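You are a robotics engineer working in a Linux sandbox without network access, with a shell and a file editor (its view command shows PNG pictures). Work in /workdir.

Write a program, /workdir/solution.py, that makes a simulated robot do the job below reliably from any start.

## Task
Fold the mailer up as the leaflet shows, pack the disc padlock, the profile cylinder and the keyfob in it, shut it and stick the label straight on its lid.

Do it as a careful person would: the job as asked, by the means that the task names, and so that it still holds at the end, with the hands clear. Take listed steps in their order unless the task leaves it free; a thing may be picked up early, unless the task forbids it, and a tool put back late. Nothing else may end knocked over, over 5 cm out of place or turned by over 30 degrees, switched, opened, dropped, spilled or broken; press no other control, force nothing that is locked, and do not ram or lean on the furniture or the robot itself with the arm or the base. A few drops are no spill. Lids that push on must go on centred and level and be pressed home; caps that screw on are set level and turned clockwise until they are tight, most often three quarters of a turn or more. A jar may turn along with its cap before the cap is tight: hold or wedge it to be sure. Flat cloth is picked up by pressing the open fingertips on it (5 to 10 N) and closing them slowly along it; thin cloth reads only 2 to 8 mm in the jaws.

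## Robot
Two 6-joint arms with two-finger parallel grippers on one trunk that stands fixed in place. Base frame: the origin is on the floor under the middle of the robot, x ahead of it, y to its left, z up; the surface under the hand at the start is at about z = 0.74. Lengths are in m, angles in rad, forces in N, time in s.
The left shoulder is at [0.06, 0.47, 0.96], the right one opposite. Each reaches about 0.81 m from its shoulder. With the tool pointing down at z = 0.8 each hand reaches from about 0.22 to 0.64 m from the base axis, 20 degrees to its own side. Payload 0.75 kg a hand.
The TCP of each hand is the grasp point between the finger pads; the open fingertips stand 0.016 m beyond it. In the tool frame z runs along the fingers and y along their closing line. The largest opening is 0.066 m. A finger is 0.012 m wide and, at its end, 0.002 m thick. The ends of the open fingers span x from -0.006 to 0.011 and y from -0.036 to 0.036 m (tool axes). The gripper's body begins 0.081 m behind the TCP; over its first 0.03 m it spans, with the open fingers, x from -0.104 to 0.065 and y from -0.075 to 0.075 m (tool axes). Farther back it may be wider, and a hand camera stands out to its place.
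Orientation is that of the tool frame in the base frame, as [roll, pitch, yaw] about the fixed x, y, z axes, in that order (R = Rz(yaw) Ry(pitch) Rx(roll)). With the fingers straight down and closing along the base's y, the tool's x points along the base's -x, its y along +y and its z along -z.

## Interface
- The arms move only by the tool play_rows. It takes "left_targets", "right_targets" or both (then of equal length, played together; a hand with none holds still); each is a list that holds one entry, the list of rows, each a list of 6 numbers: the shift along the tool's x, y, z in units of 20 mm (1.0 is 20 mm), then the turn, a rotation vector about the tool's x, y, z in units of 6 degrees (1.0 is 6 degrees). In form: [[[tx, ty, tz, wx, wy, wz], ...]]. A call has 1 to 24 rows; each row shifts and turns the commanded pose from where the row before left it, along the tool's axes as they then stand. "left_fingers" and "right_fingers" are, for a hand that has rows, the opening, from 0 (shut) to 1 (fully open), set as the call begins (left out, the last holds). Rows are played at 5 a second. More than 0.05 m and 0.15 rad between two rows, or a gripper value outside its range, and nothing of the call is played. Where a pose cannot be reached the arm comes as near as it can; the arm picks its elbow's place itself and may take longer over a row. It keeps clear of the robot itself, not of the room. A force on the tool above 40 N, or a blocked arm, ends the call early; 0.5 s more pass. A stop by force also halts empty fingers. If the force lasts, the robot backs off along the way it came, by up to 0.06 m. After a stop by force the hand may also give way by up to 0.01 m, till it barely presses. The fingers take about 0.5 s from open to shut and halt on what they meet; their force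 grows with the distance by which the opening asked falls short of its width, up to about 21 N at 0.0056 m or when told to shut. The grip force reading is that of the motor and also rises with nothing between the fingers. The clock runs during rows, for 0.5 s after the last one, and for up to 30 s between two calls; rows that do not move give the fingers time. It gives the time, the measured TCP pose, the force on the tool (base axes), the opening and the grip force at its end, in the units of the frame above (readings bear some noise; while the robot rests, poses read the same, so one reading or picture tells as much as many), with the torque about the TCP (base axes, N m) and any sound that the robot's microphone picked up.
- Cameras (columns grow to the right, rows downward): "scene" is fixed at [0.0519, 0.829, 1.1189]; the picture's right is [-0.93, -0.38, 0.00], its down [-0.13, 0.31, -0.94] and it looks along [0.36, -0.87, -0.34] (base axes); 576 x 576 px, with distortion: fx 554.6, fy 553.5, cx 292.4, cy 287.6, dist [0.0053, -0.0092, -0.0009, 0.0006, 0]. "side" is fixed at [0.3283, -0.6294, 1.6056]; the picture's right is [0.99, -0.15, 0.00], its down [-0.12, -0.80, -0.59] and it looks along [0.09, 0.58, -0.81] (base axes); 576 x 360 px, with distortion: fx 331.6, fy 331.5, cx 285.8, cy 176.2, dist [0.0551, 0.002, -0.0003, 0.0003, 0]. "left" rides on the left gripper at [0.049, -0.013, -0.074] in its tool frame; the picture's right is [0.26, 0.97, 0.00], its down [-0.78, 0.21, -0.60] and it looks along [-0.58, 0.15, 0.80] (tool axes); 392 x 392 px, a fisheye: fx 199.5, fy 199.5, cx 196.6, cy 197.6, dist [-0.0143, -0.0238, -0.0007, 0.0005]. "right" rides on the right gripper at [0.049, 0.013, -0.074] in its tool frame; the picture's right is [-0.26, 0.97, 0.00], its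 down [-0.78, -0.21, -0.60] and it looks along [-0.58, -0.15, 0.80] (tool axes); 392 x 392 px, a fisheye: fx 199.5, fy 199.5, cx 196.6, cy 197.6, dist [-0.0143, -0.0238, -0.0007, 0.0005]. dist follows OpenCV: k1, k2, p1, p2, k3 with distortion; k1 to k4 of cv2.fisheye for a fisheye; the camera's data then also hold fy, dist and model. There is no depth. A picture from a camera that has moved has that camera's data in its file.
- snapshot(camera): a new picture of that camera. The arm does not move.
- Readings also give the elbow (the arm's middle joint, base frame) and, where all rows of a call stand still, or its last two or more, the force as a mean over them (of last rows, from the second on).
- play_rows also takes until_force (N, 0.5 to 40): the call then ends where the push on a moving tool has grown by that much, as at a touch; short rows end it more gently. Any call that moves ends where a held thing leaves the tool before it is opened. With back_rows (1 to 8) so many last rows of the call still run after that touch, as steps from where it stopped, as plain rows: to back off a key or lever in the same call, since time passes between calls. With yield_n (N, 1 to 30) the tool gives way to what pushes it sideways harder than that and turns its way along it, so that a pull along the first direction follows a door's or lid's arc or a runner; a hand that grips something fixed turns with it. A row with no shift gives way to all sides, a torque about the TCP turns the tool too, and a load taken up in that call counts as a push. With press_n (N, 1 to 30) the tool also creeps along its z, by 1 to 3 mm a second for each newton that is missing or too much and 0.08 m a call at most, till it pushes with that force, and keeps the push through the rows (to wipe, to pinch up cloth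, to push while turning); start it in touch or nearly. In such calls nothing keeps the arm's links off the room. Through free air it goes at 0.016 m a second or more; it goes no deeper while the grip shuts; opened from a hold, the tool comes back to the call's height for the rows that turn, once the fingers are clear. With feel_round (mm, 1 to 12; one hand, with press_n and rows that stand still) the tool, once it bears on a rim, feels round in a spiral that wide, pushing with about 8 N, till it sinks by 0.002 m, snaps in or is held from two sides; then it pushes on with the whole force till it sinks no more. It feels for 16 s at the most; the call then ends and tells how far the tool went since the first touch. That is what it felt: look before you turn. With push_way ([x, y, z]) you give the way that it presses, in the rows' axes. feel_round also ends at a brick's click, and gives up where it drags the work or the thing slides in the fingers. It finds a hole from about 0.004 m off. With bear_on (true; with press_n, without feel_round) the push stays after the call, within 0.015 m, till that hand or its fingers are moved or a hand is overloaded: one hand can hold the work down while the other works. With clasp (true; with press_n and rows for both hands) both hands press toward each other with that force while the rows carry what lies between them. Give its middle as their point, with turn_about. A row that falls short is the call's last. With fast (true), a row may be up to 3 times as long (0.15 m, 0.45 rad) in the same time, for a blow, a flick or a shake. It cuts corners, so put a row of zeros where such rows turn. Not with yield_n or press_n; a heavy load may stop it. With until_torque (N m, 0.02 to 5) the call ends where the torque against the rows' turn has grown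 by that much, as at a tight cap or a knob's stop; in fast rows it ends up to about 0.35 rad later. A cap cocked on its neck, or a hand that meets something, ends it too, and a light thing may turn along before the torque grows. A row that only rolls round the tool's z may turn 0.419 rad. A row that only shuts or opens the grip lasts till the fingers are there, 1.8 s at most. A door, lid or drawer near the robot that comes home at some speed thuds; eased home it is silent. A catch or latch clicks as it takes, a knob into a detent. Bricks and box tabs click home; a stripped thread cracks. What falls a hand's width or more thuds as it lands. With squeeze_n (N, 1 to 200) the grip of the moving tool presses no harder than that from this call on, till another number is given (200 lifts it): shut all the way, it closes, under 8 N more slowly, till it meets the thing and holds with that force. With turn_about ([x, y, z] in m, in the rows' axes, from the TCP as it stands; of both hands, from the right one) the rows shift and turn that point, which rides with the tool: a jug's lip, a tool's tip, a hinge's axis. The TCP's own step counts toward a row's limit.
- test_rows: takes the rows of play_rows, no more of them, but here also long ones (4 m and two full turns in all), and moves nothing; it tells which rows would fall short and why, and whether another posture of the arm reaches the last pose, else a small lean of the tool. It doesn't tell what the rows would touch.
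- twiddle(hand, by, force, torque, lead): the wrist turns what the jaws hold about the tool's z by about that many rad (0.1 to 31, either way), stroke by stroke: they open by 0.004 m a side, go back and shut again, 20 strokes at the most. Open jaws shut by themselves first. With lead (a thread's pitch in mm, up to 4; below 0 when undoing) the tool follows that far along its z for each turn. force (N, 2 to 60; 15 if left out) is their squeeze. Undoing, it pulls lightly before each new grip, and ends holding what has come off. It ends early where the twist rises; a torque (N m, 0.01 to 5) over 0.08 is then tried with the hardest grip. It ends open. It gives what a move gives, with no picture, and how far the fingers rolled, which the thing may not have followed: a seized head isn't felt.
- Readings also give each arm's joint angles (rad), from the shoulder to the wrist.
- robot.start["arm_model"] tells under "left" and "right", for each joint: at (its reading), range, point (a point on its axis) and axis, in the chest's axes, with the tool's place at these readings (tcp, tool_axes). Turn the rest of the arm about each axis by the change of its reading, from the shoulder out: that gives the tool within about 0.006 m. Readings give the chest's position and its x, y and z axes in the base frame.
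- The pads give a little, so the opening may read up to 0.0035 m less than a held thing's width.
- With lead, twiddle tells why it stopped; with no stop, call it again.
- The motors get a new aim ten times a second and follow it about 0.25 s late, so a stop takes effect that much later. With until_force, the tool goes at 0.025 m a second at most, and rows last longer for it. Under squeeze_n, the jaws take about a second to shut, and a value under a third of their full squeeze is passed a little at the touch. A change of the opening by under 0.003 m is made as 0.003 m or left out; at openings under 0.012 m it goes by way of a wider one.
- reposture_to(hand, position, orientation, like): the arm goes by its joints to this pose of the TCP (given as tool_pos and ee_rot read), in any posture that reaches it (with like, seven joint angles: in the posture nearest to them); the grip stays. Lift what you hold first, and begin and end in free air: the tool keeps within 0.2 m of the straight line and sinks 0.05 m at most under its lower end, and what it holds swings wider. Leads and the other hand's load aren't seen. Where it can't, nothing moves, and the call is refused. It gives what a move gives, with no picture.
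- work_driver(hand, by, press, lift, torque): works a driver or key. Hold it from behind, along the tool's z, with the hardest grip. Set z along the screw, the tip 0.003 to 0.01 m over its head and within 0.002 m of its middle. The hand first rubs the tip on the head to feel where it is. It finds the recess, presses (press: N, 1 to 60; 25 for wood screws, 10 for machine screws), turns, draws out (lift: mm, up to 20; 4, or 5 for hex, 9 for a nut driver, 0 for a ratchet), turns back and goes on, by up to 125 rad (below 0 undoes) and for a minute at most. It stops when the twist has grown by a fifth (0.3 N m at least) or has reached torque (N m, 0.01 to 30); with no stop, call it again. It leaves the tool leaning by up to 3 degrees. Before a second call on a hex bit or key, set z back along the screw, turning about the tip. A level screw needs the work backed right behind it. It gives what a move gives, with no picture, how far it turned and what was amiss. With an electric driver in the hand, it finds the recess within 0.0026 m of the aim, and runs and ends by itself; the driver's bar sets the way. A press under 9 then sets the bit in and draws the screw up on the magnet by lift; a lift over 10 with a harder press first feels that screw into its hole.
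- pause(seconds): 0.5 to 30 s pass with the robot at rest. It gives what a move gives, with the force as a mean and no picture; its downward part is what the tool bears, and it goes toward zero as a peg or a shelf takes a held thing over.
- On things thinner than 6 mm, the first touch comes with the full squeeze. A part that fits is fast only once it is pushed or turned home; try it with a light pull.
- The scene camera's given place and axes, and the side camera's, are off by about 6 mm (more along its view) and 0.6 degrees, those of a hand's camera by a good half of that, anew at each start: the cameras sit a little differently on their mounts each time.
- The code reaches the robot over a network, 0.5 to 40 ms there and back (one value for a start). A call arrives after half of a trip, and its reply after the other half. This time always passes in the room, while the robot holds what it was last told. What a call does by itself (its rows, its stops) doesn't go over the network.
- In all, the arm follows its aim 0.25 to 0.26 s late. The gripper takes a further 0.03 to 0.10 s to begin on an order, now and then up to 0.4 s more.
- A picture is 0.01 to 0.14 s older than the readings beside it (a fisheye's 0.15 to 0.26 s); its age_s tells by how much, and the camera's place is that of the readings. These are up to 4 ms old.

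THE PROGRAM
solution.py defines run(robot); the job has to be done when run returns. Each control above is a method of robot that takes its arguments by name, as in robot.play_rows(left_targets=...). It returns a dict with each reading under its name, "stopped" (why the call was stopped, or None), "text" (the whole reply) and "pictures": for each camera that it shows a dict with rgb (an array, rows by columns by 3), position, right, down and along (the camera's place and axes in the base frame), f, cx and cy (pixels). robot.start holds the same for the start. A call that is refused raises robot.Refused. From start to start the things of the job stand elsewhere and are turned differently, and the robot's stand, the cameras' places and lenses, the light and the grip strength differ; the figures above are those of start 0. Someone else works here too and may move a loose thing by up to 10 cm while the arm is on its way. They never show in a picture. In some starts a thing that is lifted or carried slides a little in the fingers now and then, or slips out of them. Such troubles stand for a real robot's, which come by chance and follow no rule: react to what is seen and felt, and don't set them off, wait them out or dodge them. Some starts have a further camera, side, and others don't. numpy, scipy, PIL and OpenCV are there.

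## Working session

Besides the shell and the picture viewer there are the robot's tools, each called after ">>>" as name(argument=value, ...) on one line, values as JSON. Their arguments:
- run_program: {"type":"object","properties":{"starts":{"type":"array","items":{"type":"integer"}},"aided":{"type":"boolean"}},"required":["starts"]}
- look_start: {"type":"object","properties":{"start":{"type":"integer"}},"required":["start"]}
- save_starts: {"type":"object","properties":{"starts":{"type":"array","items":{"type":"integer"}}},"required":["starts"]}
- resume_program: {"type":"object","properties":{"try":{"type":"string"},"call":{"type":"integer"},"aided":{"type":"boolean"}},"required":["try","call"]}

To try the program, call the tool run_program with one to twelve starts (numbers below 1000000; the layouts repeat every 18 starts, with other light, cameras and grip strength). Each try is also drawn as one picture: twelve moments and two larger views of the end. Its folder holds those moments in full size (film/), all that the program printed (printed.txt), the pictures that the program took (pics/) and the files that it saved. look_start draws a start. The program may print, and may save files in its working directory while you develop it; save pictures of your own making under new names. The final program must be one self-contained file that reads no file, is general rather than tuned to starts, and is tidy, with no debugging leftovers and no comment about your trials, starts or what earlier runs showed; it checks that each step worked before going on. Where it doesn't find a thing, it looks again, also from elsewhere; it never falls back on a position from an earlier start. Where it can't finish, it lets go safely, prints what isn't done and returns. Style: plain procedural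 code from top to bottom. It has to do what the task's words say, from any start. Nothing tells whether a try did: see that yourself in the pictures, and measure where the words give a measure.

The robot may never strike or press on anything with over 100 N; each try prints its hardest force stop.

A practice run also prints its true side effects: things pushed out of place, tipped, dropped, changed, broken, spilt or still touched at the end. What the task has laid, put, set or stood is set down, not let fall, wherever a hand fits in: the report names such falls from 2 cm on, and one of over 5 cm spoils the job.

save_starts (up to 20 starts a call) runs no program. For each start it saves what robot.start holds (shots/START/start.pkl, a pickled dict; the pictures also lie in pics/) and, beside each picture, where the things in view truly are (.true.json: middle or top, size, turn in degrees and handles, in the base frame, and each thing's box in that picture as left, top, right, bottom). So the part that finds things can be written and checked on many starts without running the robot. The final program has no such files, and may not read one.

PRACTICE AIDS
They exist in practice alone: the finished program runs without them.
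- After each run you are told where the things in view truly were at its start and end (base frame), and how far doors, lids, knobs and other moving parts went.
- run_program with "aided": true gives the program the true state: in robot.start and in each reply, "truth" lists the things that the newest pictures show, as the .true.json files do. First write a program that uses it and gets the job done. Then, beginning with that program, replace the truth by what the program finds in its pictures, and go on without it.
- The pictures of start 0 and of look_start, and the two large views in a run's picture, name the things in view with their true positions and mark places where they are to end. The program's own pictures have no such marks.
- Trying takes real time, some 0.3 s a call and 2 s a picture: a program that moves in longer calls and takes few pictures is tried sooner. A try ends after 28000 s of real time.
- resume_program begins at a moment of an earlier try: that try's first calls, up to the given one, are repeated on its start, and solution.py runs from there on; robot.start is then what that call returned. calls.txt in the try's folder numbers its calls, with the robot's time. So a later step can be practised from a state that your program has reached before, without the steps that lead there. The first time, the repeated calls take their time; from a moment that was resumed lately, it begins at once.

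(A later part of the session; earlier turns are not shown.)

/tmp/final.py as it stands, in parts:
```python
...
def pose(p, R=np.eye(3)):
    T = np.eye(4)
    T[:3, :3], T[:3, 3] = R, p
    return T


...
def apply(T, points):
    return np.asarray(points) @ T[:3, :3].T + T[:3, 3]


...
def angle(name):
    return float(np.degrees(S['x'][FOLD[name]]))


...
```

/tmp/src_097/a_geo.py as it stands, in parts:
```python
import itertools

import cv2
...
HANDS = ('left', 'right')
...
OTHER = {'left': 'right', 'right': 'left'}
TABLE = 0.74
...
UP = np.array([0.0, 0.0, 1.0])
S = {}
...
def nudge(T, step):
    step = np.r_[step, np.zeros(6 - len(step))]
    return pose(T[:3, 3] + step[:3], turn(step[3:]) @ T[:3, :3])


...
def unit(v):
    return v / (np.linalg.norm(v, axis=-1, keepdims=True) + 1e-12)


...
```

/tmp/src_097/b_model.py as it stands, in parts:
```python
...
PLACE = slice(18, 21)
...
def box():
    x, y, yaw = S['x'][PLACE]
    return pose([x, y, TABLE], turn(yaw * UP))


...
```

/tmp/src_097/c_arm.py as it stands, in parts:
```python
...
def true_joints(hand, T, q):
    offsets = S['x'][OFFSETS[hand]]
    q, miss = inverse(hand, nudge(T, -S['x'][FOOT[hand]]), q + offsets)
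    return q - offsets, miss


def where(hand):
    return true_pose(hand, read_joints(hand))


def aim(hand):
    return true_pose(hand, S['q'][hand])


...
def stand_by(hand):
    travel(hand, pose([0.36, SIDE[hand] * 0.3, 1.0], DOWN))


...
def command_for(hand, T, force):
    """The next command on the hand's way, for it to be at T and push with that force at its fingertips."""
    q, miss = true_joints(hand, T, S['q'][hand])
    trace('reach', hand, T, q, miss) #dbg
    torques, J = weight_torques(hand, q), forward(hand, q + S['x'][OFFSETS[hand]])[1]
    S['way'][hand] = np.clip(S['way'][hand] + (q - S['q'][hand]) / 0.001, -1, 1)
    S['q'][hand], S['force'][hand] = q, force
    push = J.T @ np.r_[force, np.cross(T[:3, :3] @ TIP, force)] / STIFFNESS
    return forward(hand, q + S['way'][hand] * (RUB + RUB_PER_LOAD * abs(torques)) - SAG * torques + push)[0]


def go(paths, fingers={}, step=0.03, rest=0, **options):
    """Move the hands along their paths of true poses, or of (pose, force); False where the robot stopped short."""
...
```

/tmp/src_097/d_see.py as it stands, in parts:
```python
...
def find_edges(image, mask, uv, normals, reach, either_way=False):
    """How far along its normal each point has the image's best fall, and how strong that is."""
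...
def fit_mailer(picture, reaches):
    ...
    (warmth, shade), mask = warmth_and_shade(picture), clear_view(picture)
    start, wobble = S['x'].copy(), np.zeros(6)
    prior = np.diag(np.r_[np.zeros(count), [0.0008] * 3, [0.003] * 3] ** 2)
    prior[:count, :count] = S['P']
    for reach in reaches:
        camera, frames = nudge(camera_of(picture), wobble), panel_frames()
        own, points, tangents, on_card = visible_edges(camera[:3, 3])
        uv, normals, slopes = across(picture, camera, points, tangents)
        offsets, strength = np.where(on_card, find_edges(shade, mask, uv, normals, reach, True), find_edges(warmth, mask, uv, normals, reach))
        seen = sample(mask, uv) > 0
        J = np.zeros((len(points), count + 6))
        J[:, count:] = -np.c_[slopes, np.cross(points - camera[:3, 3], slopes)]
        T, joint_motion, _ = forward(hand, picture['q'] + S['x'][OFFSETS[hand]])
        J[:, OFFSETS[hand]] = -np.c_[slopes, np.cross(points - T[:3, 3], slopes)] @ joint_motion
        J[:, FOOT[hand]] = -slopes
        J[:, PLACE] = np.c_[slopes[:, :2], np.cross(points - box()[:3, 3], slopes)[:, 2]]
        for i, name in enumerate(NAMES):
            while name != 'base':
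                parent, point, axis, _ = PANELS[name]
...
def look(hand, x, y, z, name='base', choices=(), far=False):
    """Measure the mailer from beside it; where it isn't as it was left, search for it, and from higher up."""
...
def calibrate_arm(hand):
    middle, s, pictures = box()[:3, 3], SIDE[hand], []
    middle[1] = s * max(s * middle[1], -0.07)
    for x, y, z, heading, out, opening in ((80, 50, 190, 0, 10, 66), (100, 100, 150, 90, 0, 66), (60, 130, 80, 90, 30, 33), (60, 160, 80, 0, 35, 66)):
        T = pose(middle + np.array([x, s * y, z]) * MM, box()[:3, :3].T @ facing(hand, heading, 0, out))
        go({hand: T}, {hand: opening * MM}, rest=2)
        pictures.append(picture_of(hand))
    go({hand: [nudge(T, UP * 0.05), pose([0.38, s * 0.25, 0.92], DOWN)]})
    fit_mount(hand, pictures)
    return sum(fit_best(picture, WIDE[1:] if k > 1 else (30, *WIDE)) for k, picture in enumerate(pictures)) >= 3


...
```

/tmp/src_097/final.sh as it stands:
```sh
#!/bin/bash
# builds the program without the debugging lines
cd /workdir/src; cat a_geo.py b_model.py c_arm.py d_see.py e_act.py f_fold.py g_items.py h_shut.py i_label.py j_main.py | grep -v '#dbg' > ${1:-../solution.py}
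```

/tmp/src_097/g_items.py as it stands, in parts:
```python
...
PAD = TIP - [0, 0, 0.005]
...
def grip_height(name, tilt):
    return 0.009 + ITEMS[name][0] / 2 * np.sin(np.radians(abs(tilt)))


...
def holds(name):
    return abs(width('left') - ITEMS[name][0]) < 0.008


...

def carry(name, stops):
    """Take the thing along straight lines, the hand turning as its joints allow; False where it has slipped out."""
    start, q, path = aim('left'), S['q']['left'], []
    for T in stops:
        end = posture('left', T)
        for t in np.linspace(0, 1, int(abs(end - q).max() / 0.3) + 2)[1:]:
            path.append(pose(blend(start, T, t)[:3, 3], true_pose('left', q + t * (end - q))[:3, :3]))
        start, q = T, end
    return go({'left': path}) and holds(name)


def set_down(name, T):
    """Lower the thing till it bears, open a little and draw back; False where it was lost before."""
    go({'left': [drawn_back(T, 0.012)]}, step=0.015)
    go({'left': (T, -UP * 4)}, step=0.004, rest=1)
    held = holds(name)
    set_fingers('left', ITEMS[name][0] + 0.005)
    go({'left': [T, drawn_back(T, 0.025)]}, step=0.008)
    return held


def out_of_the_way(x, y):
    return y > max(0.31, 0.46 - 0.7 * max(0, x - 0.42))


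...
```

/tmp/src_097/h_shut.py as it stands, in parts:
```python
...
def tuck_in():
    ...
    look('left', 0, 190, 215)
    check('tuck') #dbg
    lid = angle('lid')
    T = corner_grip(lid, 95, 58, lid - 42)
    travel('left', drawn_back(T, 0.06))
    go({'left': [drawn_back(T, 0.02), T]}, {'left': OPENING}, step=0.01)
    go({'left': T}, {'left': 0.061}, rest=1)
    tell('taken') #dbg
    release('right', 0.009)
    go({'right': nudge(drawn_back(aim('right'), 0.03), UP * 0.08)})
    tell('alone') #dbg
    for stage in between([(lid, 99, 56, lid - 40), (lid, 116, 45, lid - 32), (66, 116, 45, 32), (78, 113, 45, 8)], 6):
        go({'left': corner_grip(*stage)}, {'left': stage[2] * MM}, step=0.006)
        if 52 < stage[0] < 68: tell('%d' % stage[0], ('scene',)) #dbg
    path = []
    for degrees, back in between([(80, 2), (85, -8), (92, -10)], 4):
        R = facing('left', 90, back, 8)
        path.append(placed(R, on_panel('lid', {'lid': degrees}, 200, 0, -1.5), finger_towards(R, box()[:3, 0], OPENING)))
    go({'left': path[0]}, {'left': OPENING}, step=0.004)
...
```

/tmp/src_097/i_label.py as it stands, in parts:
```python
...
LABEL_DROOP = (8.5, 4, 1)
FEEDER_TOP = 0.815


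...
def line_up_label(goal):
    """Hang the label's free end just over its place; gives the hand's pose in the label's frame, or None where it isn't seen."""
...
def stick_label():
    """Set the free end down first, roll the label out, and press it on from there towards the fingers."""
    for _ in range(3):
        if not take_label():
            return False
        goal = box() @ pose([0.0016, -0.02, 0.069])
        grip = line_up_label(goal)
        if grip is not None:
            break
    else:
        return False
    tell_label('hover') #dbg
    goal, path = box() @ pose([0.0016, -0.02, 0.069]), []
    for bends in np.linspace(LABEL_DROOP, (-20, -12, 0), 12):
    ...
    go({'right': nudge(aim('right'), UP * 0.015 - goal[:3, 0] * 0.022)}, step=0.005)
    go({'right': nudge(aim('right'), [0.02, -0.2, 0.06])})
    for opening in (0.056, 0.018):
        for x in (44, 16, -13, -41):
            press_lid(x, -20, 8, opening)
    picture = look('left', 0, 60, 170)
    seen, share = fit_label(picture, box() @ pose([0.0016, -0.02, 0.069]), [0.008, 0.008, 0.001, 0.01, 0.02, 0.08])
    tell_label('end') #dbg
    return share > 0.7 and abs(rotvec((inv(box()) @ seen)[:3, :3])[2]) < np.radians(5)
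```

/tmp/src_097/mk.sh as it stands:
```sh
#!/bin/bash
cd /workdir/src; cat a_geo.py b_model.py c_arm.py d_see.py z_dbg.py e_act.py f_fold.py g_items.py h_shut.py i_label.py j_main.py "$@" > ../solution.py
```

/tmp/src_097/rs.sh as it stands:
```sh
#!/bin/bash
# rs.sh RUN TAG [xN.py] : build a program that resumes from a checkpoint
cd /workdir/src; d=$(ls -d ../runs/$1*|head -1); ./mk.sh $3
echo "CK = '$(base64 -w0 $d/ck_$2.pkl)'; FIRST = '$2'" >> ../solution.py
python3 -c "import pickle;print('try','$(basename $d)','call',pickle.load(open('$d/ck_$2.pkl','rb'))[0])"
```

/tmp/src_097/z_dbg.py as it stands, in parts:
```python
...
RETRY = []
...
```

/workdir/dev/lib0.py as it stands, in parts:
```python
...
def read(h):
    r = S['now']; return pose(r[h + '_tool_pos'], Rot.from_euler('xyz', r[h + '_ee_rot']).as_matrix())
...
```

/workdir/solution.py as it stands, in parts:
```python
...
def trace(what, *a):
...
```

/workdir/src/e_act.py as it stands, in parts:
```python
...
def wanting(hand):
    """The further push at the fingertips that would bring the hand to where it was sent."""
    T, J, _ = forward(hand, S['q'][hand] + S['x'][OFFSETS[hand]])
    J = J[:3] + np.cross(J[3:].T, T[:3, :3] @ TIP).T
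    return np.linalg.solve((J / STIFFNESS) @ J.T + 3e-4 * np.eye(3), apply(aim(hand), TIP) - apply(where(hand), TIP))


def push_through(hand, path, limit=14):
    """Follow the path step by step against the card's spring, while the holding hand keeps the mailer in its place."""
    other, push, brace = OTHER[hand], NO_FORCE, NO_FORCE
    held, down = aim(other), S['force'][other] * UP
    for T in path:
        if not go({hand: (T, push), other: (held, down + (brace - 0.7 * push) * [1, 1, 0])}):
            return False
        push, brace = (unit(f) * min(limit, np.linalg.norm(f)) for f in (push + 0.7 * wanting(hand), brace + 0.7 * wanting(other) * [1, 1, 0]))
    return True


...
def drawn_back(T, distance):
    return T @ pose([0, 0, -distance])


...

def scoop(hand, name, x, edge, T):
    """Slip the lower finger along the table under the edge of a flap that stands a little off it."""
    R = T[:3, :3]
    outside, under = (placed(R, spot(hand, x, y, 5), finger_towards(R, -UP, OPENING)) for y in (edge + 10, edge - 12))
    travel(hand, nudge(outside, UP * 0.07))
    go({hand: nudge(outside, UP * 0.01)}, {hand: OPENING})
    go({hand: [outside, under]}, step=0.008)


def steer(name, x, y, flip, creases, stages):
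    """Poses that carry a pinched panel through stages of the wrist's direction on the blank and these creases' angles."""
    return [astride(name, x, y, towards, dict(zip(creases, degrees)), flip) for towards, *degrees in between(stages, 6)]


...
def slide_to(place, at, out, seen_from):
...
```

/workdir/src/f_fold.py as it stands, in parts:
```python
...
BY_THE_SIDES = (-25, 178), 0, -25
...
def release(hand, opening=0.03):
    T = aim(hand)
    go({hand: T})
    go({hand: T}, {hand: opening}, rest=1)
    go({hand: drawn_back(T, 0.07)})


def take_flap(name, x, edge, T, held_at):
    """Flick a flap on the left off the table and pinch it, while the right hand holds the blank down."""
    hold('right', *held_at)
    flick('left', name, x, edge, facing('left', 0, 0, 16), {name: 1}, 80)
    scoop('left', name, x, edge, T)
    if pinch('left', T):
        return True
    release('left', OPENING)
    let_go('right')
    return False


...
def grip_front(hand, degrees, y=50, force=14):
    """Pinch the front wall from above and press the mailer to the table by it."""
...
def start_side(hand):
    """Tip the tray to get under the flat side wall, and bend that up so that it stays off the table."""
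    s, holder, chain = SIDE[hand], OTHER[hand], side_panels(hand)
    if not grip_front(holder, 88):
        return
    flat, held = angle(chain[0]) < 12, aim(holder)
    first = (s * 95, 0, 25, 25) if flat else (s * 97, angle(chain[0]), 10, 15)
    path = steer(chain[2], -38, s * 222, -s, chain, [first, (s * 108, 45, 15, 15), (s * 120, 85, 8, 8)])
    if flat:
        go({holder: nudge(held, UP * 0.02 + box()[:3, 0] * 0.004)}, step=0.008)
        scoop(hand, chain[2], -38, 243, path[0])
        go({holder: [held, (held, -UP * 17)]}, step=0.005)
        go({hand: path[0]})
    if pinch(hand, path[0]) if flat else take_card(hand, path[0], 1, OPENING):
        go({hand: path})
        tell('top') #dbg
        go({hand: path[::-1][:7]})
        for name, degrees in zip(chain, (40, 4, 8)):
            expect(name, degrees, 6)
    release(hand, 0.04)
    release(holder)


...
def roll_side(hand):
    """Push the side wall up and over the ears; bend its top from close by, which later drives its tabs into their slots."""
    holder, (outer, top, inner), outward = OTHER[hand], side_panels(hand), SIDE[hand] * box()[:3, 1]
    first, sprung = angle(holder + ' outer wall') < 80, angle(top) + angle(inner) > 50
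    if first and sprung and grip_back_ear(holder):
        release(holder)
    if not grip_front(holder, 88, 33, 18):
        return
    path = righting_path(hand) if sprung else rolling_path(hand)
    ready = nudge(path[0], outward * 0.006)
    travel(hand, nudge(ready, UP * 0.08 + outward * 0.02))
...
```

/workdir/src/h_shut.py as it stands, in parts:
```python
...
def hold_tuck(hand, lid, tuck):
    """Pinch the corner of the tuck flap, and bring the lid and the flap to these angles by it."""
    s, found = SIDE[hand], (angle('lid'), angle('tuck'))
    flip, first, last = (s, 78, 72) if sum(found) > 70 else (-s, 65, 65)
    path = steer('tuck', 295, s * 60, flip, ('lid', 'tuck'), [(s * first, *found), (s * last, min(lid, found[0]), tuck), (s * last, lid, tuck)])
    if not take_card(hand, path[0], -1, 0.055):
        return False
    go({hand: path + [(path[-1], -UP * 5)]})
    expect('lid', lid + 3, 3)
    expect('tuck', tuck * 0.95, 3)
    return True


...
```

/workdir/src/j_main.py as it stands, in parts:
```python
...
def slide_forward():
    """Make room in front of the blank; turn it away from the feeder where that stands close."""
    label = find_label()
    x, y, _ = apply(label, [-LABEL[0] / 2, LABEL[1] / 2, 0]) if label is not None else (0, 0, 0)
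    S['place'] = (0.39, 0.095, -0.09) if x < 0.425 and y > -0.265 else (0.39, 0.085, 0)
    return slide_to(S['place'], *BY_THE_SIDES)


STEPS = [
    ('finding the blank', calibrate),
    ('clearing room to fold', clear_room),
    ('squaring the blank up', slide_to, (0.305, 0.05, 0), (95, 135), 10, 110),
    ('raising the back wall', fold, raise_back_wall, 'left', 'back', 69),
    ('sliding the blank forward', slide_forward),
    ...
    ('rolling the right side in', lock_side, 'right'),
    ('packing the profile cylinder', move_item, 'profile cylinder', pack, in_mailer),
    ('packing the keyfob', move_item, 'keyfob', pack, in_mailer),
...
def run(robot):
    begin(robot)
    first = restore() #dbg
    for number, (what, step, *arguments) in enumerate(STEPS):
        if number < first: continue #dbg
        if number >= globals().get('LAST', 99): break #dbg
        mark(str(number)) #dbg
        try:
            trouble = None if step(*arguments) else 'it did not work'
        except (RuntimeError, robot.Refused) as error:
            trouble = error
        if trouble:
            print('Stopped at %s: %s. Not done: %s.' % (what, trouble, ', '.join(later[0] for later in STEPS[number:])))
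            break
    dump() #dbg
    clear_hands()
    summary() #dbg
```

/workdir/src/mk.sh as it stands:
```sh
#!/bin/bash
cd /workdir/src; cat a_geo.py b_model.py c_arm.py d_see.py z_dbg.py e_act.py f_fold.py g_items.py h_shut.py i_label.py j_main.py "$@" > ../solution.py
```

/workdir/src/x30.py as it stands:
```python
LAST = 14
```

```bash
cd /workdir/src; rm -rf /tmp/src_099; cp -r /workdir/src /tmp/src_099; python3 - <<'E'
def sub(f,a,b):
    s=open(f).read(); assert s.count(a)==1,(f,a,s.count(a)); open(f,'w').write(s.replace(a,b))
sub('j_main.py','''    S['place'] = (0.39, 0.095, -0.09) if x < 0.425 and y > -0.265 else (0.39, 0.085, 0)
    return slide_to(S['place'], *BY_THE_SIDES)
''','''    there = slide_to((0.39, 0.095, -0.09) if x < 0.425 and y > -0.265 else (0.39, 0.085, 0), *BY_THE_SIDES)
    S['place'] = S['x'][PLACE].copy()
    return there


def shift_tray():
    """Lead the finished tray by its front wall to where the hands fit between it and the robot."""
    for _ in range(3):
        shift = np.array([0.394, np.clip(box()[1, 3], 0.08, 0.1), TABLE]) - box()[:3, 3]
        if np.linalg.norm(shift) < 0.011:
            return True
        RETRY.append('shift') #dbg
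        if grip_front('left', 89, 20, 2):
            go({'left': (nudge(aim('left'), shift), -UP * 2)}, step=0.005, rest=1)
            release('left')
            S['x'][PLACE] += shift
        look('left', -25, 200, 110)
        look('right', -25, 200, 110)
    return np.linalg.norm(shift) < 0.025
''')
sub('j_main.py','''    ('packing the profile cylinder',''','''    ('shifting the tray', shift_tray),
    ('packing the profile cylinder',''')
sub('h_shut.py','''    release('right', 0.009)
    go({'right': nudge(drawn_back(aim('right'), 0.03), UP * 0.08)})
''','''    T, aside = aim('right'), -box()[:3, 1]
    go({'right': T})
    go({'right': T}, {'right': 0.009}, rest=1)
    go({'right': [nudge(T, aside * 0.065), nudge(T, aside * 0.095 + UP * 0.08)]})
''')
E
./mk.sh; cat > /tmp/x.py <<'E'
_sh = shift_tray
def shift_tray():
    S['x'][PLACE] += [-0.02, 0, 0]; return _sh()
STEPS[14] = ('shift', shift_tray)
E
./mk.sh /tmp/x.py; python3 fake.py 4 | sed -n '/step 13/,$p'; python3 fake.py 15 | sed -n '/step 13/,$p'
```

```text
== step 13
== step 14
   537.9 CLOSE other left 4 [-66.  43.  81.]
   540.3 CLOSE other left -2 [-66.  20.  48.]
== step 15
   565.8 CLOSE right wall top left 7 [  5. -60.  11.]
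   565.8 CLOSE right inner wall left 7 [  5. -60.  11.]
== step 16
== step 17
== step 18
== step 19
== step 20
== step 21
   717.3 CLOSE feeder right 9 [  21. -395.   79.]
   721.7 CLOSE feeder right 2 [  24. -392.   80.]
time 784.4 retries ['shift']
calls 924 time 784.4
== step 13
== step 14
   568.7 CLOSE other left 2 [-66.  43.  81.]
== step 15
   597.8 CLOSE right wall top left 7 [  5. -60.  11.]
   597.8 CLOSE right inner wall left 7 [  5. -60.  11.]
   600.6 CLOSE right wall top left 5 [  5. -60.  11.]
   600.6 CLOSE right inner wall left 5 [  5. -60.  11.]
== step 16
== step 17
== step 18
== step 19
== step 20
== step 21
   751.1 CLOSE feeder right 9 [  10. -355.   79.]
time 818.0 retries ['shift']
calls 958 time 818.0
```

```bash
cd /workdir/src; cp /tmp/src_099/h_shut.py .; python3 - <<'E'
def sub(f,a,b):
    s=open(f).read(); assert s.count(a)==1,(f,a,s.count(a)); open(f,'w').write(s.replace(a,b))
sub('h_shut.py','''    go({'right': nudge(drawn_back(aim('right'), 0.03), UP * 0.08)})
''','''    go({'right': nudge(aim('right'), [0.01, -0.035, 0.08])})
''')
s=open('j_main.py').read()
a=s.index('def shift_tray'); b=s.index('STEPS = [')
s=s[:a]+'''def shift_tray():
    """Lead the finished tray by its front wall to where the hands fit between it and the robot."""
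    place = np.array([0.394, np.clip(box()[1, 3], 0.08, 0.1), TABLE])
    for _ in range(3):
        shift = place - box()[:3, 3]
        if np.linalg.norm(shift) < 0.012:
            break
        RETRY.append('shift') #dbg
        stand_by('right')
        if grip_front('left', 89, 33, 2):
            go({'left': (nudge(aim('left'), shift), -UP * 2)}, step=0.005, rest=1)
            release('left')
            S['x'][PLACE] += shift
        for hand in HANDS:
            look(hand, -25, 200, 110)
    return np.linalg.norm(place - box()[:3, 3]) < 0.03


'''+s[b:]
open('j_main.py','w').write(s)
E
sed -i 's/LAST = 14/LAST = 15/' x30.py; cat x28.py x30.py
./mk.sh /tmp/x.py; python3 fake.py 4 | sed -n '/step 14/,$p'; ./rs.sh 099_start76 14
```

```text
LAST = 20
LAST = 15
== step 14
   537.0 REPOSE tuck right 10 [ 17. -97. 111.]
== step 15
   565.8 CLOSE right wall top left 7 [  5. -60.  11.]
   565.8 CLOSE right inner wall left 7 [  5. -60.  11.]
== step 16
== step 17
== step 18
== step 19
== step 20
== step 21
   717.8 CLOSE feeder right 9 [  21. -395.   79.]
   722.2 CLOSE feeder right 2 [  24. -392.   80.]
time 784.9 retries ['shift']
calls 928 time 784.9
try 099_start76 call 685
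```

>>> resume_program(try="099_start76", call=685)

```text
start 76: the program ran to its end; ended at 1462 s after 341 calls; force stops 0; side effects: none; picture: runs/100_start76/film.png
truly, at the start (base frame, m): mailer middle [0.271, 0.143, 0.741], turned -100.0 degrees; disc padlock middle [0.397, 0.33, 0.749], turned 36.0 degrees; mailer inside top [0.275, 0.142, 0.743], turned -100.0 degrees; profile cylinder middle [0.435, 0.478, 0.748], turned 145.0 degrees; keyfob middle [0.555, 0.42, 0.748], turned 130.0 degrees; label middle [0.465, -0.291, 0.815], turned -71.0 degrees; mailer right outer wall middle [0.247, 0.008, 0.741], turned to 0.0 degrees (shut 90.0, open 0.0); mailer right back ear middle [0.34, 0.001, 0.741], turned to 0.0 degrees (shut 90.0, open 0.0); mailer right wall top middle [0.24, -0.028, 0.741], turned to 0.0 degrees (shut 90.0, open 0.0); mailer back wall middle [0.365, 0.126, 0.741], turned to -0.0 degrees (shut 90.0, open 0.0); mailer right inner wall middle [0.234, -0.064, 0.741], turned to 0.0 degrees (shut 90.0, open 0.0); mailer right front ear middle [0.156, 0.034, 0.741], turned to -0.0 degrees (shut 90.0, open 0.0); mailer front wall middle [0.178, 0.16, 0.741], turned to 0.0 degrees (shut 90.0, open 0.0); mailer right lid wing middle [0.436, -0.006, 0.741], turned to 0.0 degrees (shut 90.0, open 0.0); mailer lid middle [0.456, 0.11, 0.741], turned to -0.0 degrees (shut 90.0, open 0.0); mailer left back ear middle [0.386, 0.252, 0.741], turned to 0.0 degrees (shut 90.0, open 0.0)
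truly, at the end (base frame, m): mailer middle [0.397, 0.085, 0.741], turned -89.0 degrees; disc padlock middle [0.4, 0.08, 0.752], turned -88.0 degrees; mailer inside top [0.401, 0.085, 0.743], turned -89.0 degrees; profile cylinder middle [0.397, 0.023, 0.751], turned 0.0 degrees; label middle [0.399, 0.063, 0.808], turned -90.0 degrees; mailer left wall top middle [0.396, 0.185, 0.808], turned to 93.6 degrees (shut 90.0, open 0.0); mailer lid middle [0.397, 0.085, 0.806], turned to 91.5 degrees (shut 90.0, open 0.0); mailer left lid wing middle [0.397, 0.175, 0.781], turned to 93.8 degrees (shut 90.0, open 0.0); mailer left inner wall middle [0.396, 0.181, 0.775], turned to 85.8 degrees (shut 90.0, open 0.0); mailer left outer wall middle [0.396, 0.188, 0.775], turned to 89.6 degrees (shut 90.0, open 0.0); mailer left back ear middle [0.429, 0.185, 0.773], turned to 89.6 degrees (shut 90.0, open 0.0); mailer left front ear middle [0.361, 0.184, 0.774], turned to 89.5 degrees (shut 90.0, open 0.0); mailer right wall top middle [0.398, -0.016, 0.808], turned to 93.6 degrees (shut 90.0, open 0.0); mailer back wall middle [0.458, 0.085, 0.775], turned to 90.7 degrees (shut 90.0, open 0.0); mailer front wall middle [0.335, 0.084, 0.775], turned to 89.4 degrees (shut 90.0, open 0.0); mailer tuck flap middle [0.338, 0.084, 0.774], turned to 88.1 degrees (shut 90.0, open 0.0)
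truly, parts that move: mailer right outer wall turns from 90 (shut) to 0 (open) degrees: 0 at the start, -1.8 to 90.4 on the way, 89.6 at the end; mailer right back ear turns from 90 (shut) to 0 (open) degrees: 0 at the start, -16.3 to 163 on the way, 89.6 at the end; mailer right wall top turns from 90 (shut) to 0 (open) degrees: 0 at the start, -0.3 to 98.8 on the way, 93.6 at the end; mailer back wall turns from 90 (shut) to 0 (open) degrees: -0 at the start, -0 to 91.1 on the way, 90.7 at the end; mailer right inner wall turns from 90 (shut) to 0 (open) degrees: 0 at the start, 0 to 110.2 on the way, 85.7 at the end; mailer right front ear turns from 90 (shut) to 0 (open) degrees: -0 at the start, -18.9 to 164.2 on the way, 89.6 at the end; mailer front wall turns from 90 (shut) to 0 (open) degrees: 0 at the start, 0 to 91.4 on the way, 89.4 at the end; mailer right lid wing turns from 90 (shut) to 0 (open) degrees: 0 at the start, 0 to 162.6 on the way, 95.1 at the end
time 1462.0 retries ['shift']
```

```bash
cd /workdir; cut -c1-170 runs/100_start76/notes.txt
```

```text
  982 == step 14 shifting the tray
 1012 share left 0.91 fit039 [ 0.392  0.09  -0.027]  0/0
 1018 share right 0.93 fit040 [ 0.391  0.086 -0.018]  0/0
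 1018 == step 15 packing the profile cylinder
 1030 pick profile cylinder 0.77 [0.439 0.481 2.513] [0.438 0.481 2.548] 8
 1057 survey {'profile cylinder': array([0.734, 0.494, 0.505, 2.513])}
 1064 pick profile cylinder 0.78 [0.494 0.505 2.513] [0.497 0.506 2.513] 8
 1086 packed profile cylinder 0.75 [  4. -59.   0.]
 1086 == step 16 packing the keyfob
 1094 pick keyfob 0.9 [0.558 0.422 2.269] [0.558 0.422 2.269] 8
 1115 packed keyfob 0.85 [ 2. 55.  0.]
 1115 == step 17 packing the disc padlock
 1124 pick disc padlock 0.82 [0.32 0.52 0.  ] [0.32  0.52  3.142] 8
 1147 packed disc padlock 0.77 [ 6. -4.  0.]
 1147 == step 18 folding the right wing
 1202 share right 0.83 fit041 [ 0.392  0.085 -0.018]  22/33
 1211 share left 0.86 fit042 [ 0.393  0.089 -0.024]  0/0
 1211 est right wing 46/60 back=90 front=90 lid=-2 tuck=2 LOW=90 LWT=90 LIW=90 LBE=90 LFE=90 LW=3 ROW=90 RWT=90 RIW=90 RBE=90 RFE=90 RW=97
 1211 == step 19 folding the left wing
 1266 share left 0.78 fit043 [ 0.393  0.089 -0.025]  21/31
 1275 share right 0.78 fit044 [ 0.392  0.086 -0.018]  0/0
 1275 est left wing 51/64 back=90 front=90 tuck=3 LOW=90 LWT=90 LIW=90 LBE=90 LFE=90 LW=94 ROW=90 RWT=90 RIW=90 RBE=90 RFE=90 RW=94
 1275 == step 20 shutting the lid
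 1295 share left 0.98 fit045 [ 0.398  0.087 -0.004]  0/0
 1295 est tuck 0/1 back=91 front=90 lid=23 tuck=95 LOW=90 LWT=90 LIW=90 LBE=90 LFE=90 LW=94 ROW=90 RWT=90 RIW=90 RBE=90 RFE=90 RW=94
 1337 share left 0.98 fit046 [ 0.401  0.087 -0.004]  45/50
 1337 est lid 0/1 back=91 front=90 lid=90 tuck=89 LOW=90 LWT=90 LIW=90 LBE=90 LFE=90 LW=94 ROW=90 RWT=90 RIW=90 RBE=90 RFE=90 RW=94
 1337 == step 21 sticking the label on
 1351 label [ 0.7 -4.6  2.5] [ 0.   0.  -0.3] 0.86
 1351 label [-0.7 -0.2  2.5] [-0.  0.  0.] 0.86
 1356 label [ 0.2  0.4 -1.1] [-0.  0. -0.] 1.0
 1380 share left 0.8 fit050 [ 0.401  0.087 -0.002]  0/0
 1380 label [6.2 2.3 1.2] [ 0.1  1.  -1. ] 0.67
 1383 share left 0.91 fit052 [ 0.402  0.086 -0.005]  0/0
 1383 label [ 2.8  0.7 -1.7] [-1.6  2.  -0.4] 0.6
 1454 share left 0.87 fit054 [0.399 0.088 0.011]  0/0
 1454 label [ 1.7 -0.3  3.5] [-0.9 -0.8 -1.5] 1.0
 1462 end
```

```bash
cd /workdir/src; python3 - <<'E'
def sub(f,a,b):
    s=open(f).read(); assert s.count(a)==1,(f,a,s.count(a)); open(f,'w').write(s.replace(a,b))
s=open('g_items.py').read()
a=s.index('def carry'); b=s.index('def set_down'); c=s.index('def out_of_the_way')
carry=s[a:b].replace('''False where it has slipped out."""''','''False where it has slipped out,
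    or where the way was blocked and it is set down there."""''').replace('''    return go({'left': path}) and holds(name)
''','''    if go({'left': path}):
        return holds(name)
    if holds(name):
        set_down(name, nudge(aim('left'), UP * (TABLE + grip_height(name, 7) - apply(aim('left'), PAD)[2])))
    return False
''')
open('g_items.py','w').write(s[:a]+s[b:c]+carry+s[c:])
sub('j_main.py','except (RuntimeError, robot.Refused) as error:','except Exception as error:')
sub('i_label.py','''    return share > 0.7 and abs(''','''    return share > 0.7 and angle('lid') > 87 and abs(''')
sub('i_label.py','''FEEDER_TOP = 0.815
''','''LABEL_PLACE = pose([0.0016, -0.02, 0.069])
FEEDER_TOP = 0.815
''')
s=open('i_label.py').read().replace("box() @ pose([0.0016, -0.02, 0.069])","box() @ LABEL_PLACE")
s=s.replace('''        goal = box() @ LABEL_PLACE
        grip = line_up_label(goal)
''','''        grip = line_up_label(box() @ LABEL_PLACE)
''')
open('i_label.py','w').write(s)
E
./final.sh /tmp/final.py; cat > /tmp/lint.py <<'E'
import ast,sys,builtins,re
src=open(sys.argv[1]).read(); t=ast.parse(src)
loads=[n.id for n in ast.walk(t) if isinstance(n,ast.Name) and isinstance(n.ctx,ast.Load)]
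top=set()
for n in t.body:
    if isinstance(n,ast.FunctionDef): top.add(n.name)
    elif isinstance(n,ast.Assign): top|={x.id for tg in n.targets for x in ast.walk(tg) if isinstance(x,ast.Name)}
    elif isinstance(n,(ast.Import,ast.ImportFrom)): top|={a.asname or a.name for a in n.names}
print('unused globals',[x for x in top if x not in loads])
for f in t.body:
    if isinstance(f,ast.FunctionDef):
        st={n.id for n in ast.walk(f) if isinstance(n,ast.Name) and isinstance(n.ctx,ast.Store)}|{a.arg for a in ast.walk(f) if isinstance(a,ast.arg)}|{n.name for n in ast.walk(f) if isinstance(n,(ast.FunctionDef,ast.ExceptHandler)) and n is not f}
        ld={n.id for n in ast.walk(f) if isinstance(n,ast.Name) and isinstance(n.ctx,ast.Load)}
        u=st-ld-{'_'}; m=ld-st-top-set(dir(builtins))
        if u or m: print(f.name,'unused',u,'missing',m)
print('keys',sorted(set(re.findall(r"S\['(\w+)'\]",src))))
print('long',[(i+1,len(l)) for i,l in enumerate(src.split('\n')) if len(l)>140], 'blank runs',[src[:m.start()].count('\n') for m in re.finditer(r'\n{4,}',src)], len(src.split('\n')))
print([l for l in src.split('\n') if '#' in l and '-----' not in l])
E
python3 /tmp/lint.py /tmp/final.py; grep -n "print\|open(\|truth" /tmp/final.py
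```

```text
unused globals ['run']
repose unused {None} missing set()
command_for unused {'miss'} missing set()
scoop unused {'name'} missing set()
roll_side unused {'outer'} missing set()
keys ['P', 'arm', 'clicks', 'commanded', 'force', 'items', 'mount', 'now', 'place', 'q', 'robot', 'way', 'x']
long [(568, 142), (698, 150), (829, 143), (1458, 144)] blank runs [] 1745
['# Its frame lies under the middle of the base, x towards the lid, y to the left. Outlines are in mm on the flat blank.', "# What is estimated: per arm six joint offsets and a shift of its foot, the mailer's x, y and yaw, and its fold angles.", '# The joints are soft, so each command is set ahead of the aim by what friction, weight and a wanted push take up.', '# name: (width across the grip, height, radius of the window it is matched in, least score of a match)', '# Its frame lies in its middle, x along it away from the end that overhangs the feeder.']
1742:            print('Stopped at %s: %s. Not done: %s.' % (what, trouble, ', '.join(later[0] for later in STEPS[number:])))
```

```bash
cd /workdir/src; python3 - <<'E'
def sub(f,a,b):
    s=open(f).read(); assert s.count(a)==1,(f,a,s.count(a)); open(f,'w').write(s.replace(a,b))
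sub('c_arm.py','''    q, miss = true_joints(hand, T, S['q'][hand])
    trace('reach', hand, T, q, miss) #dbg
''','''    q = true_joints(hand, T, S['q'][hand])[0]
    trace('reach', hand, T, *true_joints(hand, T, S['q'][hand])) #dbg
''')
sub('e_act.py','def scoop(hand, name, x, edge, T):','def scoop(hand, x, edge, T):')
sub('f_fold.py',"scoop('left', name, x, edge, T)","scoop('left', x, edge, T)")
sub('f_fold.py',"scoop(hand, chain[2], -38, 243, path[0])","scoop(hand, -38, 243, path[0])")
sub('f_fold.py',"holder, (outer, top, inner), outward = OTHER[hand]","holder, (_, top, inner), outward = OTHER[hand]")
sub('i_label.py',"angle('lid') > 87 and abs(","angle('lid') > 85 and abs(")
sub('a_geo.py','import itertools\n','''"""Folds the mailer, packs three things in it, shuts it and sticks the label on its lid.

A model of the blank, with a hinge at each crease, is fitted to the hand cameras' pictures. That tells where the mailer
lies, how far each panel is folded and how far the arms' readings are off. All moves are laid out on that model, and
each step is looked at, and done again if need be, before the next. STEPS, at the end, lists them in their order.
"""
import itertools
''')
sub('a_geo.py','S = {}\n','S = {}  # the robot, its last readings and all that has been measured\n')
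sub('d_see.py','''        offsets, strength = np.where(on_card, find_edges(shade, mask, uv, normals, reach, True), find_edges(warmth, mask, uv, normals, reach))
''','''        offsets, strength = np.where(on_card, find_edges(shade, mask, uv, normals, reach, True),
                                     find_edges(warmth, mask, uv, normals, reach))
''')
sub('d_see.py','''    for x, y, z, heading, out, opening in ((80, 50, 190, 0, 10, 66), (100, 100, 150, 90, 0, 66), (60, 130, 80, 90, 30, 33), (60, 160, 80, 0, 35, 66)):
''','''    for x, y, z, heading, out, opening in ((80, 50, 190, 0, 10, 66), (100, 100, 150, 90, 0, 66),
                                           (60, 130, 80, 90, 30, 33), (60, 160, 80, 0, 35, 66)):
''')
sub('e_act.py','''        push, brace = (unit(f) * min(limit, np.linalg.norm(f)) for f in (push + 0.7 * wanting(hand), brace + 0.7 * wanting(other) * [1, 1, 0]))
''','''        wanted = push + 0.7 * wanting(hand), brace + 0.7 * wanting(other) * [1, 1, 0]
        push, brace = (unit(f) * min(limit, np.linalg.norm(f)) for f in wanted)
''')
sub('h_shut.py','''    path = steer('tuck', 295, s * 60, flip, ('lid', 'tuck'), [(s * first, *found), (s * last, min(lid, found[0]), tuck), (s * last, lid, tuck)])
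''','''    stages = [(s * first, *found), (s * last, min(lid, found[0]), tuck), (s * last, lid, tuck)]
    path = steer('tuck', 295, s * 60, flip, ('lid', 'tuck'), stages)
''')
E
./mk.sh; seq 0 17 | xargs -P2 -I{} sh -c 'python3 fake.py {} > /tmp/dry{}.txt 2>&1'; grep "UNREACH\|LIMIT\|Stopped\|Error\|STRETCH\|SINGULAR" /tmp/dry*.txt | cut -c1-150; grep -h "^calls" /tmp/dry*.txt | wc -l; ./final.sh; python3 /tmp/lint.py ../solution.py | head -4; cp ../solution.py /workdir/src/final_v1.txt
```

```text
/tmp/dry15.txt:   483.8 NEAR LIMIT/JUMP right [ -38. -196.   64.] [0.86 0.37 2.08 0.8  0.22 0.25] [ 0.04 -0.02 -0.03 -0.47 -0.02  0.5 ]
19
unused globals ['run']
repose unused {None} missing set()
keys ['P', 'arm', 'clicks', 'commanded', 'force', 'items', 'mount', 'now', 'place', 'q', 'robot', 'way', 'x']
long [] blank runs [] 1755
```

>>> run_program(starts=[83,84,85,86,87,88,89,90,91,92,93,94])

```text
start 83: the program ran to its end; ended at 1491 s after 1018 calls; force stops 0; side effects: none; picture: runs/101_start83/film.png
truly, at the start (base frame, m): mailer middle [0.343, 0.02, 0.741], turned -62.0 degrees; disc padlock middle [0.408, 0.386, 0.749], turned 44.0 degrees; mailer inside top [0.346, 0.022, 0.743], turned -62.0 degrees; profile cylinder middle [0.478, 0.303, 0.748], turned 14.0 degrees; keyfob middle [0.68, 0.321, 0.748], turned -61.0 degrees; label middle [0.584, -0.309, 0.815], turned -95.0 degrees; mailer left back ear middle [0.366, 0.177, 0.741], turned to 0.0 degrees (shut 90.0, open 0.0); mailer left inner wall middle [0.245, 0.206, 0.741], turned to 0.0 degrees (shut 90.0, open 0.0); mailer left wall top middle [0.261, 0.174, 0.741], turned to 0.0 degrees (shut 90.0, open 0.0); mailer left outer wall middle [0.279, 0.141, 0.741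], turned to 0.0 degrees (shut 90.0, open 0.0); mailer left lid wing middle [0.455, 0.212, 0.741], turned to 0.0 degrees (shut 90.0, open 0.0); mailer front wall middle [0.259, -0.024, 0.741], turned to 0.0 degrees (shut 90.0, open 0.0); mailer right front ear middle [0.319, -0.136, 0.741], turned to -0.0 degrees (shut 90.0, open 0.0); mailer right outer wall middle [0.407, -0.101, 0.741], turned to 0.0 degrees (shut 90.0, open 0.0); mailer back wall middle [0.427, 0.065, 0.741], turned to -0.0 degrees (shut 90.0, open 0.0); mailer left front ear middle [0.2, 0.089, 0.741], turned to -0.0 degrees (shut 90.0, open 0.0)
truly, at the end (base frame, m): mailer middle [0.391, 0.084, 0.741], turned -87.0 degrees; disc padlock middle [0.39, 0.083, 0.752], turned -86.0 degrees; mailer inside top [0.395, 0.084, 0.743], turned -87.0 degrees; profile cylinder middle [0.395, 0.025, 0.751], turned -177.0 degrees; keyfob middle [0.386, 0.142, 0.751], turned -177.0 degrees; label middle [0.395, 0.062, 0.808], turned -86.0 degrees; mailer left wall top middle [0.385, 0.184, 0.808], turned to 91.2 degrees (shut 90.0, open 0.0); mailer lid middle [0.391, 0.084, 0.806], turned to 91.5 degrees (shut 90.0, open 0.0); mailer left lid wing middle [0.386, 0.173, 0.781], turned to 96.5 degrees (shut 90.0, open 0.0); mailer left inner wall middle [0.385, 0.18, 0.775], turned to 88.2 degrees (shut 90.0, open 0.0); mailer left outer wall middle [0.384, 0.187, 0.775], turned to 89.6 degrees (shut 90.0, open 0.0); mailer left front ear middle [0.351, 0.182, 0.774], turned to 89.5 degrees (shut 90.0, open 0.0); mailer left back ear middle [0.418, 0.186, 0.773], turned to 89.6 degrees (shut 90.0, open 0.0); mailer right wall top middle [0.396, -0.016, 0.808], turned to 93.6 degrees (shut 90.0, open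 0.0); mailer back wall middle [0.452, 0.087, 0.775], turned to 90.7 degrees (shut 90.0, open 0.0); mailer front wall middle [0.329, 0.08, 0.775], turned to 89.4 degrees (shut 90.0, open 0.0)
truly, parts that move: mailer left back ear turns from 90 (shut) to 0 (open) degrees: 0 at the start, -8.2 to 164 on the way, 89.6 at the end; mailer left inner wall turns from 90 (shut) to 0 (open) degrees: 0 at the start, 0 to 111.3 on the way, 88.2 at the end; mailer left wall top turns from 90 (shut) to 0 (open) degrees: 0 at the start, -0.1 to 98.4 on the way, 91.2 at the end; mailer left outer wall turns from 90 (shut) to 0 (open) degrees: 0 at the start, 0 to 90.6 on the way, 89.6 at the end; mailer left lid wing turns from 90 (shut) to 0 (open) degrees: 0 at the start, -26.4 to 163.3 on the way, 96.5 at the end; mailer front wall turns from 90 (shut) to 0 (open) degrees: 0 at the start, 0 to 92.2 on the way, 89.4 at the end; mailer right front ear turns from 90 (shut) to 0 (open) degrees: -0 at the start, -14.2 to 161.1 on the way, 89.5 at the end; mailer right outer wall turns from 90 (shut) to 0 (open) degrees: 0 at the start, -3.8 to 90.4 on the way, 89.6 at the end

start 84: the program ran to its end; ended at 1554 s after 1060 calls; force stops 1, the hardest at 40 N; side effects: none; picture: runs/101_start84/film.png
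truly, at the start (base frame, m): mailer middle [0.336, 0.004, 0.741], turned -64.0 degrees; disc padlock middle [0.687, 0.404, 0.749], turned -6.0 degrees; mailer inside top [0.34, 0.005, 0.743], turned -64.0 degrees; profile cylinder middle [0.541, 0.304, 0.748], turned 146.0 degrees; keyfob middle [0.681, 0.215, 0.748], turned 13.0 degrees; label middle [0.5, -0.33, 0.815], turned -95.0 degrees; mailer front wall middle [0.251, -0.038, 0.741], turned to 0.0 degrees (shut 90.0, open 0.0); mailer right front ear middle [0.308, -0.152, 0.741], turned to -0.0 degrees (shut 90.0, open 0.0); mailer right outer wall middle [0.396, -0.119, 0.741], turned to 0.0 degrees (shut 90.0, open 0.0); mailer left front ear middle [0.196, 0.077, 0.741], turned to -0.0 degrees (shut 90.0, open 0.0); mailer back wall middle [0.422, 0.045, 0.741], turned to -0.0 degrees (shut 90.0, open 0.0); mailer left outer wall middle [0.276, 0.127, 0.741], turned to 0.0 degrees (shut 90.0, open 0.0); mailer right wall top middle [0.412, -0.153, 0.741], turned to 0.0 degrees (shut 90.0, open 0.0); mailer right back ear middle [0.476, -0.07, 0.741], turned to 0.0 degrees (shut 90.0, open 0.0); mailer left wall top middle [0.26, 0.16, 0.741], turned to 0.0 degrees (shut 90.0, open 0.0); mailer right inner wall middle [0.428, -0.185, 0.741], turned to 0.0 degrees (shut 90.0, open 0.0)
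truly, at the end (base frame, m): mailer middle [0.399, 0.09, 0.741], turned -84.0 degrees; disc padlock middle [0.398, 0.09, 0.752], turned -84.0 degrees; mailer inside top [0.403, 0.091, 0.743], turned -84.0 degrees; profile cylinder middle [0.404, 0.032, 0.751], turned 6.0 degrees; keyfob middle [0.392, 0.149, 0.751], turned -176.0 degrees; label middle [0.399, 0.07, 0.808], turned -85.0 degrees; mailer left wall top middle [0.389, 0.19, 0.808], turned to 91.0 degrees (shut 90.0, open 0.0); mailer lid middle [0.399, 0.09, 0.806], turned to 91.5 degrees (shut 90.0, open 0.0); mailer left lid wing middle [0.391, 0.179, 0.781], turned to 96.0 degrees (shut 90.0, open 0.0); mailer left inner wall middle [0.389, 0.186, 0.775], turned to 88.4 degrees (shut 90.0, open 0.0); mailer left outer wall middle [0.389, 0.193, 0.775], turned to 89.6 degrees (shut 90.0, open 0.0); mailer left back ear middle [0.422, 0.193, 0.773], turned to 89.6 degrees (shut 90.0, open 0.0); mailer left front ear middle [0.355, 0.187, 0.774], turned to 89.5 degrees (shut 90.0, open 0.0); mailer right wall top middle [0.408, -0.01, 0.808], turned to 93.7 degrees (shut 90.0, open 0.0); mailer back wall middle [0.459, 0.096, 0.775], turned to 90.7 degrees (shut 90.0, open 0.0); mailer front wall middle [0.337, 0.084, 0.775], turned to 89.4 degrees (shut 90.0, open 0.0)
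truly, parts that move: mailer front wall turns from 90 (shut) to 0 (open) degrees: 0 at the start, 0 to 92.1 on the way, 89.4 at the end; mailer right front ear turns from 90 (shut) to 0 (open) degrees: -0 at the start, -14.6 to 164.7 on the way, 89.5 at the end; mailer right outer wall turns from 90 (shut) to 0 (open) degrees: 0 at the start, -5 to 90.4 on the way, 89.6 at the end; mailer left front ear turns from 90 (shut) to 0 (open) degrees: -0 at the start, -40.5 to 166.7 on the way, 89.5 at the end; mailer back wall turns from 90 (shut) to 0 (open) degrees: -0 at the start, -0 to 91.1 on the way, 90.7 at the end; mailer left outer wall turns from 90 (shut) to 0 (open) degrees: 0 at the start, -0.1 to 90.5 on the way, 89.6 at the end; mailer right wall top turns from 90 (shut) to 0 (open) degrees: 0 at the start, -0.1 to 99 on the way, 93.7 at the end; mailer right back ear turns from 90 (shut) to 0 (open) degrees: 0 at the start, -19 to 162.9 on the way, 89.6 at the end

start 85: the program ran to its end; ended at 1504 s after 1039 calls; force stops 0; side effects: none; picture: runs/101_start85/film.png
truly, at the start (base frame, m): mailer middle [0.277, 0.023, 0.741], turned -87.0 degrees; disc padlock middle [0.247, 0.347, 0.749], turned 103.0 degrees; mailer inside top [0.281, 0.024, 0.743], turned -87.0 degrees; profile cylinder middle [0.487, 0.277, 0.748], turned 80.0 degrees; keyfob middle [0.614, 0.178, 0.748], turned 89.0 degrees; label middle [0.45, -0.353, 0.815], turned -114.0 degrees; mailer left lid wing middle [0.459, 0.151, 0.741], turned to 0.0 degrees (shut 90.0, open 0.0); mailer right outer wall middle [0.285, -0.113, 0.741], turned to 0.0 degrees (shut 90.0, open 0.0); mailer left back ear middle [0.363, 0.156, 0.741], turned to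 0.0 degrees (shut 90.0, open 0.0); mailer right wall top middle [0.287, -0.15, 0.741], turned to 0.0 degrees (shut 90.0, open 0.0); mailer right front ear middle [0.19, -0.109, 0.741], turned to -0.0 degrees (shut 90.0, open 0.0); mailer right back ear middle [0.378, -0.099, 0.741], turned to 0.0 degrees (shut 90.0, open 0.0); mailer right inner wall middle [0.289, -0.186, 0.741], turned to 0.0 degrees (shut 90.0, open 0.0); mailer left inner wall middle [0.264, 0.233, 0.741], turned to 0.0 degrees (shut 90.0, open 0.0); mailer front wall middle [0.182, 0.018, 0.741], turned to 0.0 degrees (shut 90.0, open 0.0); mailer back wall middle [0.372, 0.029, 0.741], turned to -0.0 degrees (shut 90.0, open 0.0)
truly, at the end (base frame, m): mailer middle [0.396, 0.088, 0.741], turned -85.0 degrees; disc padlock middle [0.397, 0.083, 0.752], turned -85.0 degrees; mailer inside top [0.4, 0.088, 0.743], turned -85.0 degrees; profile cylinder middle [0.4, 0.027, 0.751], turned 6.0 degrees; keyfob middle [0.391, 0.142, 0.751], turned 4.0 degrees; label middle [0.396, 0.069, 0.808], turned -86.0 degrees; mailer left wall top middle [0.388, 0.188, 0.808], turned to 91.3 degrees (shut 90.0, open 0.0); mailer lid middle [0.397, 0.088, 0.806], turned to 91.5 degrees (shut 90.0, open 0.0); mailer left lid wing middle [0.39, 0.177, 0.781], turned to 96.8 degrees (shut 90.0, open 0.0); mailer left inner wall middle [0.388, 0.184, 0.775], turned to 88.1 degrees (shut 90.0, open 0.0); mailer left outer wall middle [0.388, 0.191, 0.775], turned to 89.6 degrees (shut 90.0, open 0.0); mailer left back ear middle [0.421, 0.19, 0.773], turned to 89.6 degrees (shut 90.0, open 0.0); mailer left front ear middle [0.354, 0.185, 0.774], turned to 89.5 degrees (shut 90.0, open 0.0); mailer right wall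 top middle [0.404, -0.012, 0.808], turned to 92.5 degrees (shut 90.0, open 0.0); mailer back wall middle [0.457, 0.093, 0.775], turned to 90.7 degrees (shut 90.0, open 0.0); mailer front wall middle [0.334, 0.083, 0.775], turned to 89.4 degrees (shut 90.0, open 0.0)
truly, parts that move: mailer left lid wing turns from 90 (shut) to 0 (open) degrees: 0 at the start, -26.7 to 162.5 on the way, 96.8 at the end; mailer right outer wall turns from 90 (shut) to 0 (open) degrees: 0 at the start, -2.9 to 90.4 on the way, 89.6 at the end; mailer left back ear turns from 90 (shut) to 0 (open) degrees: 0 at the start, -14.5 to 160.9 on the way, 89.6 at the end; mailer right wall top turns from 90 (shut) to 0 (open) degrees: 0 at the start, -0.2 to 98.9 on the way, 92.5 at the end; mailer right front ear turns from 90 (shut) to 0 (open) degrees: -0 at the start, -17.2 to 165.5 on the way, 89.5 at the end; mailer right back ear turns from 90 (shut) to 0 (open) degrees: 0 at the start, -14.5 to 161.9 on the way, 89.6 at the end; mailer right inner wall turns from 90 (shut) to 0 (open) degrees: 0 at the start, 0 to 110.6 on the way, 86.9 at the end; mailer left inner wall turns from 90 (shut) to 0 (open) degrees: 0 at the start, 0 to 111 on the way, 88.1 at the end

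start 86: the program ran to its end; ended at 1462 s after 994 calls; force stops 0; side effects: none; picture: runs/101_start86/film.png
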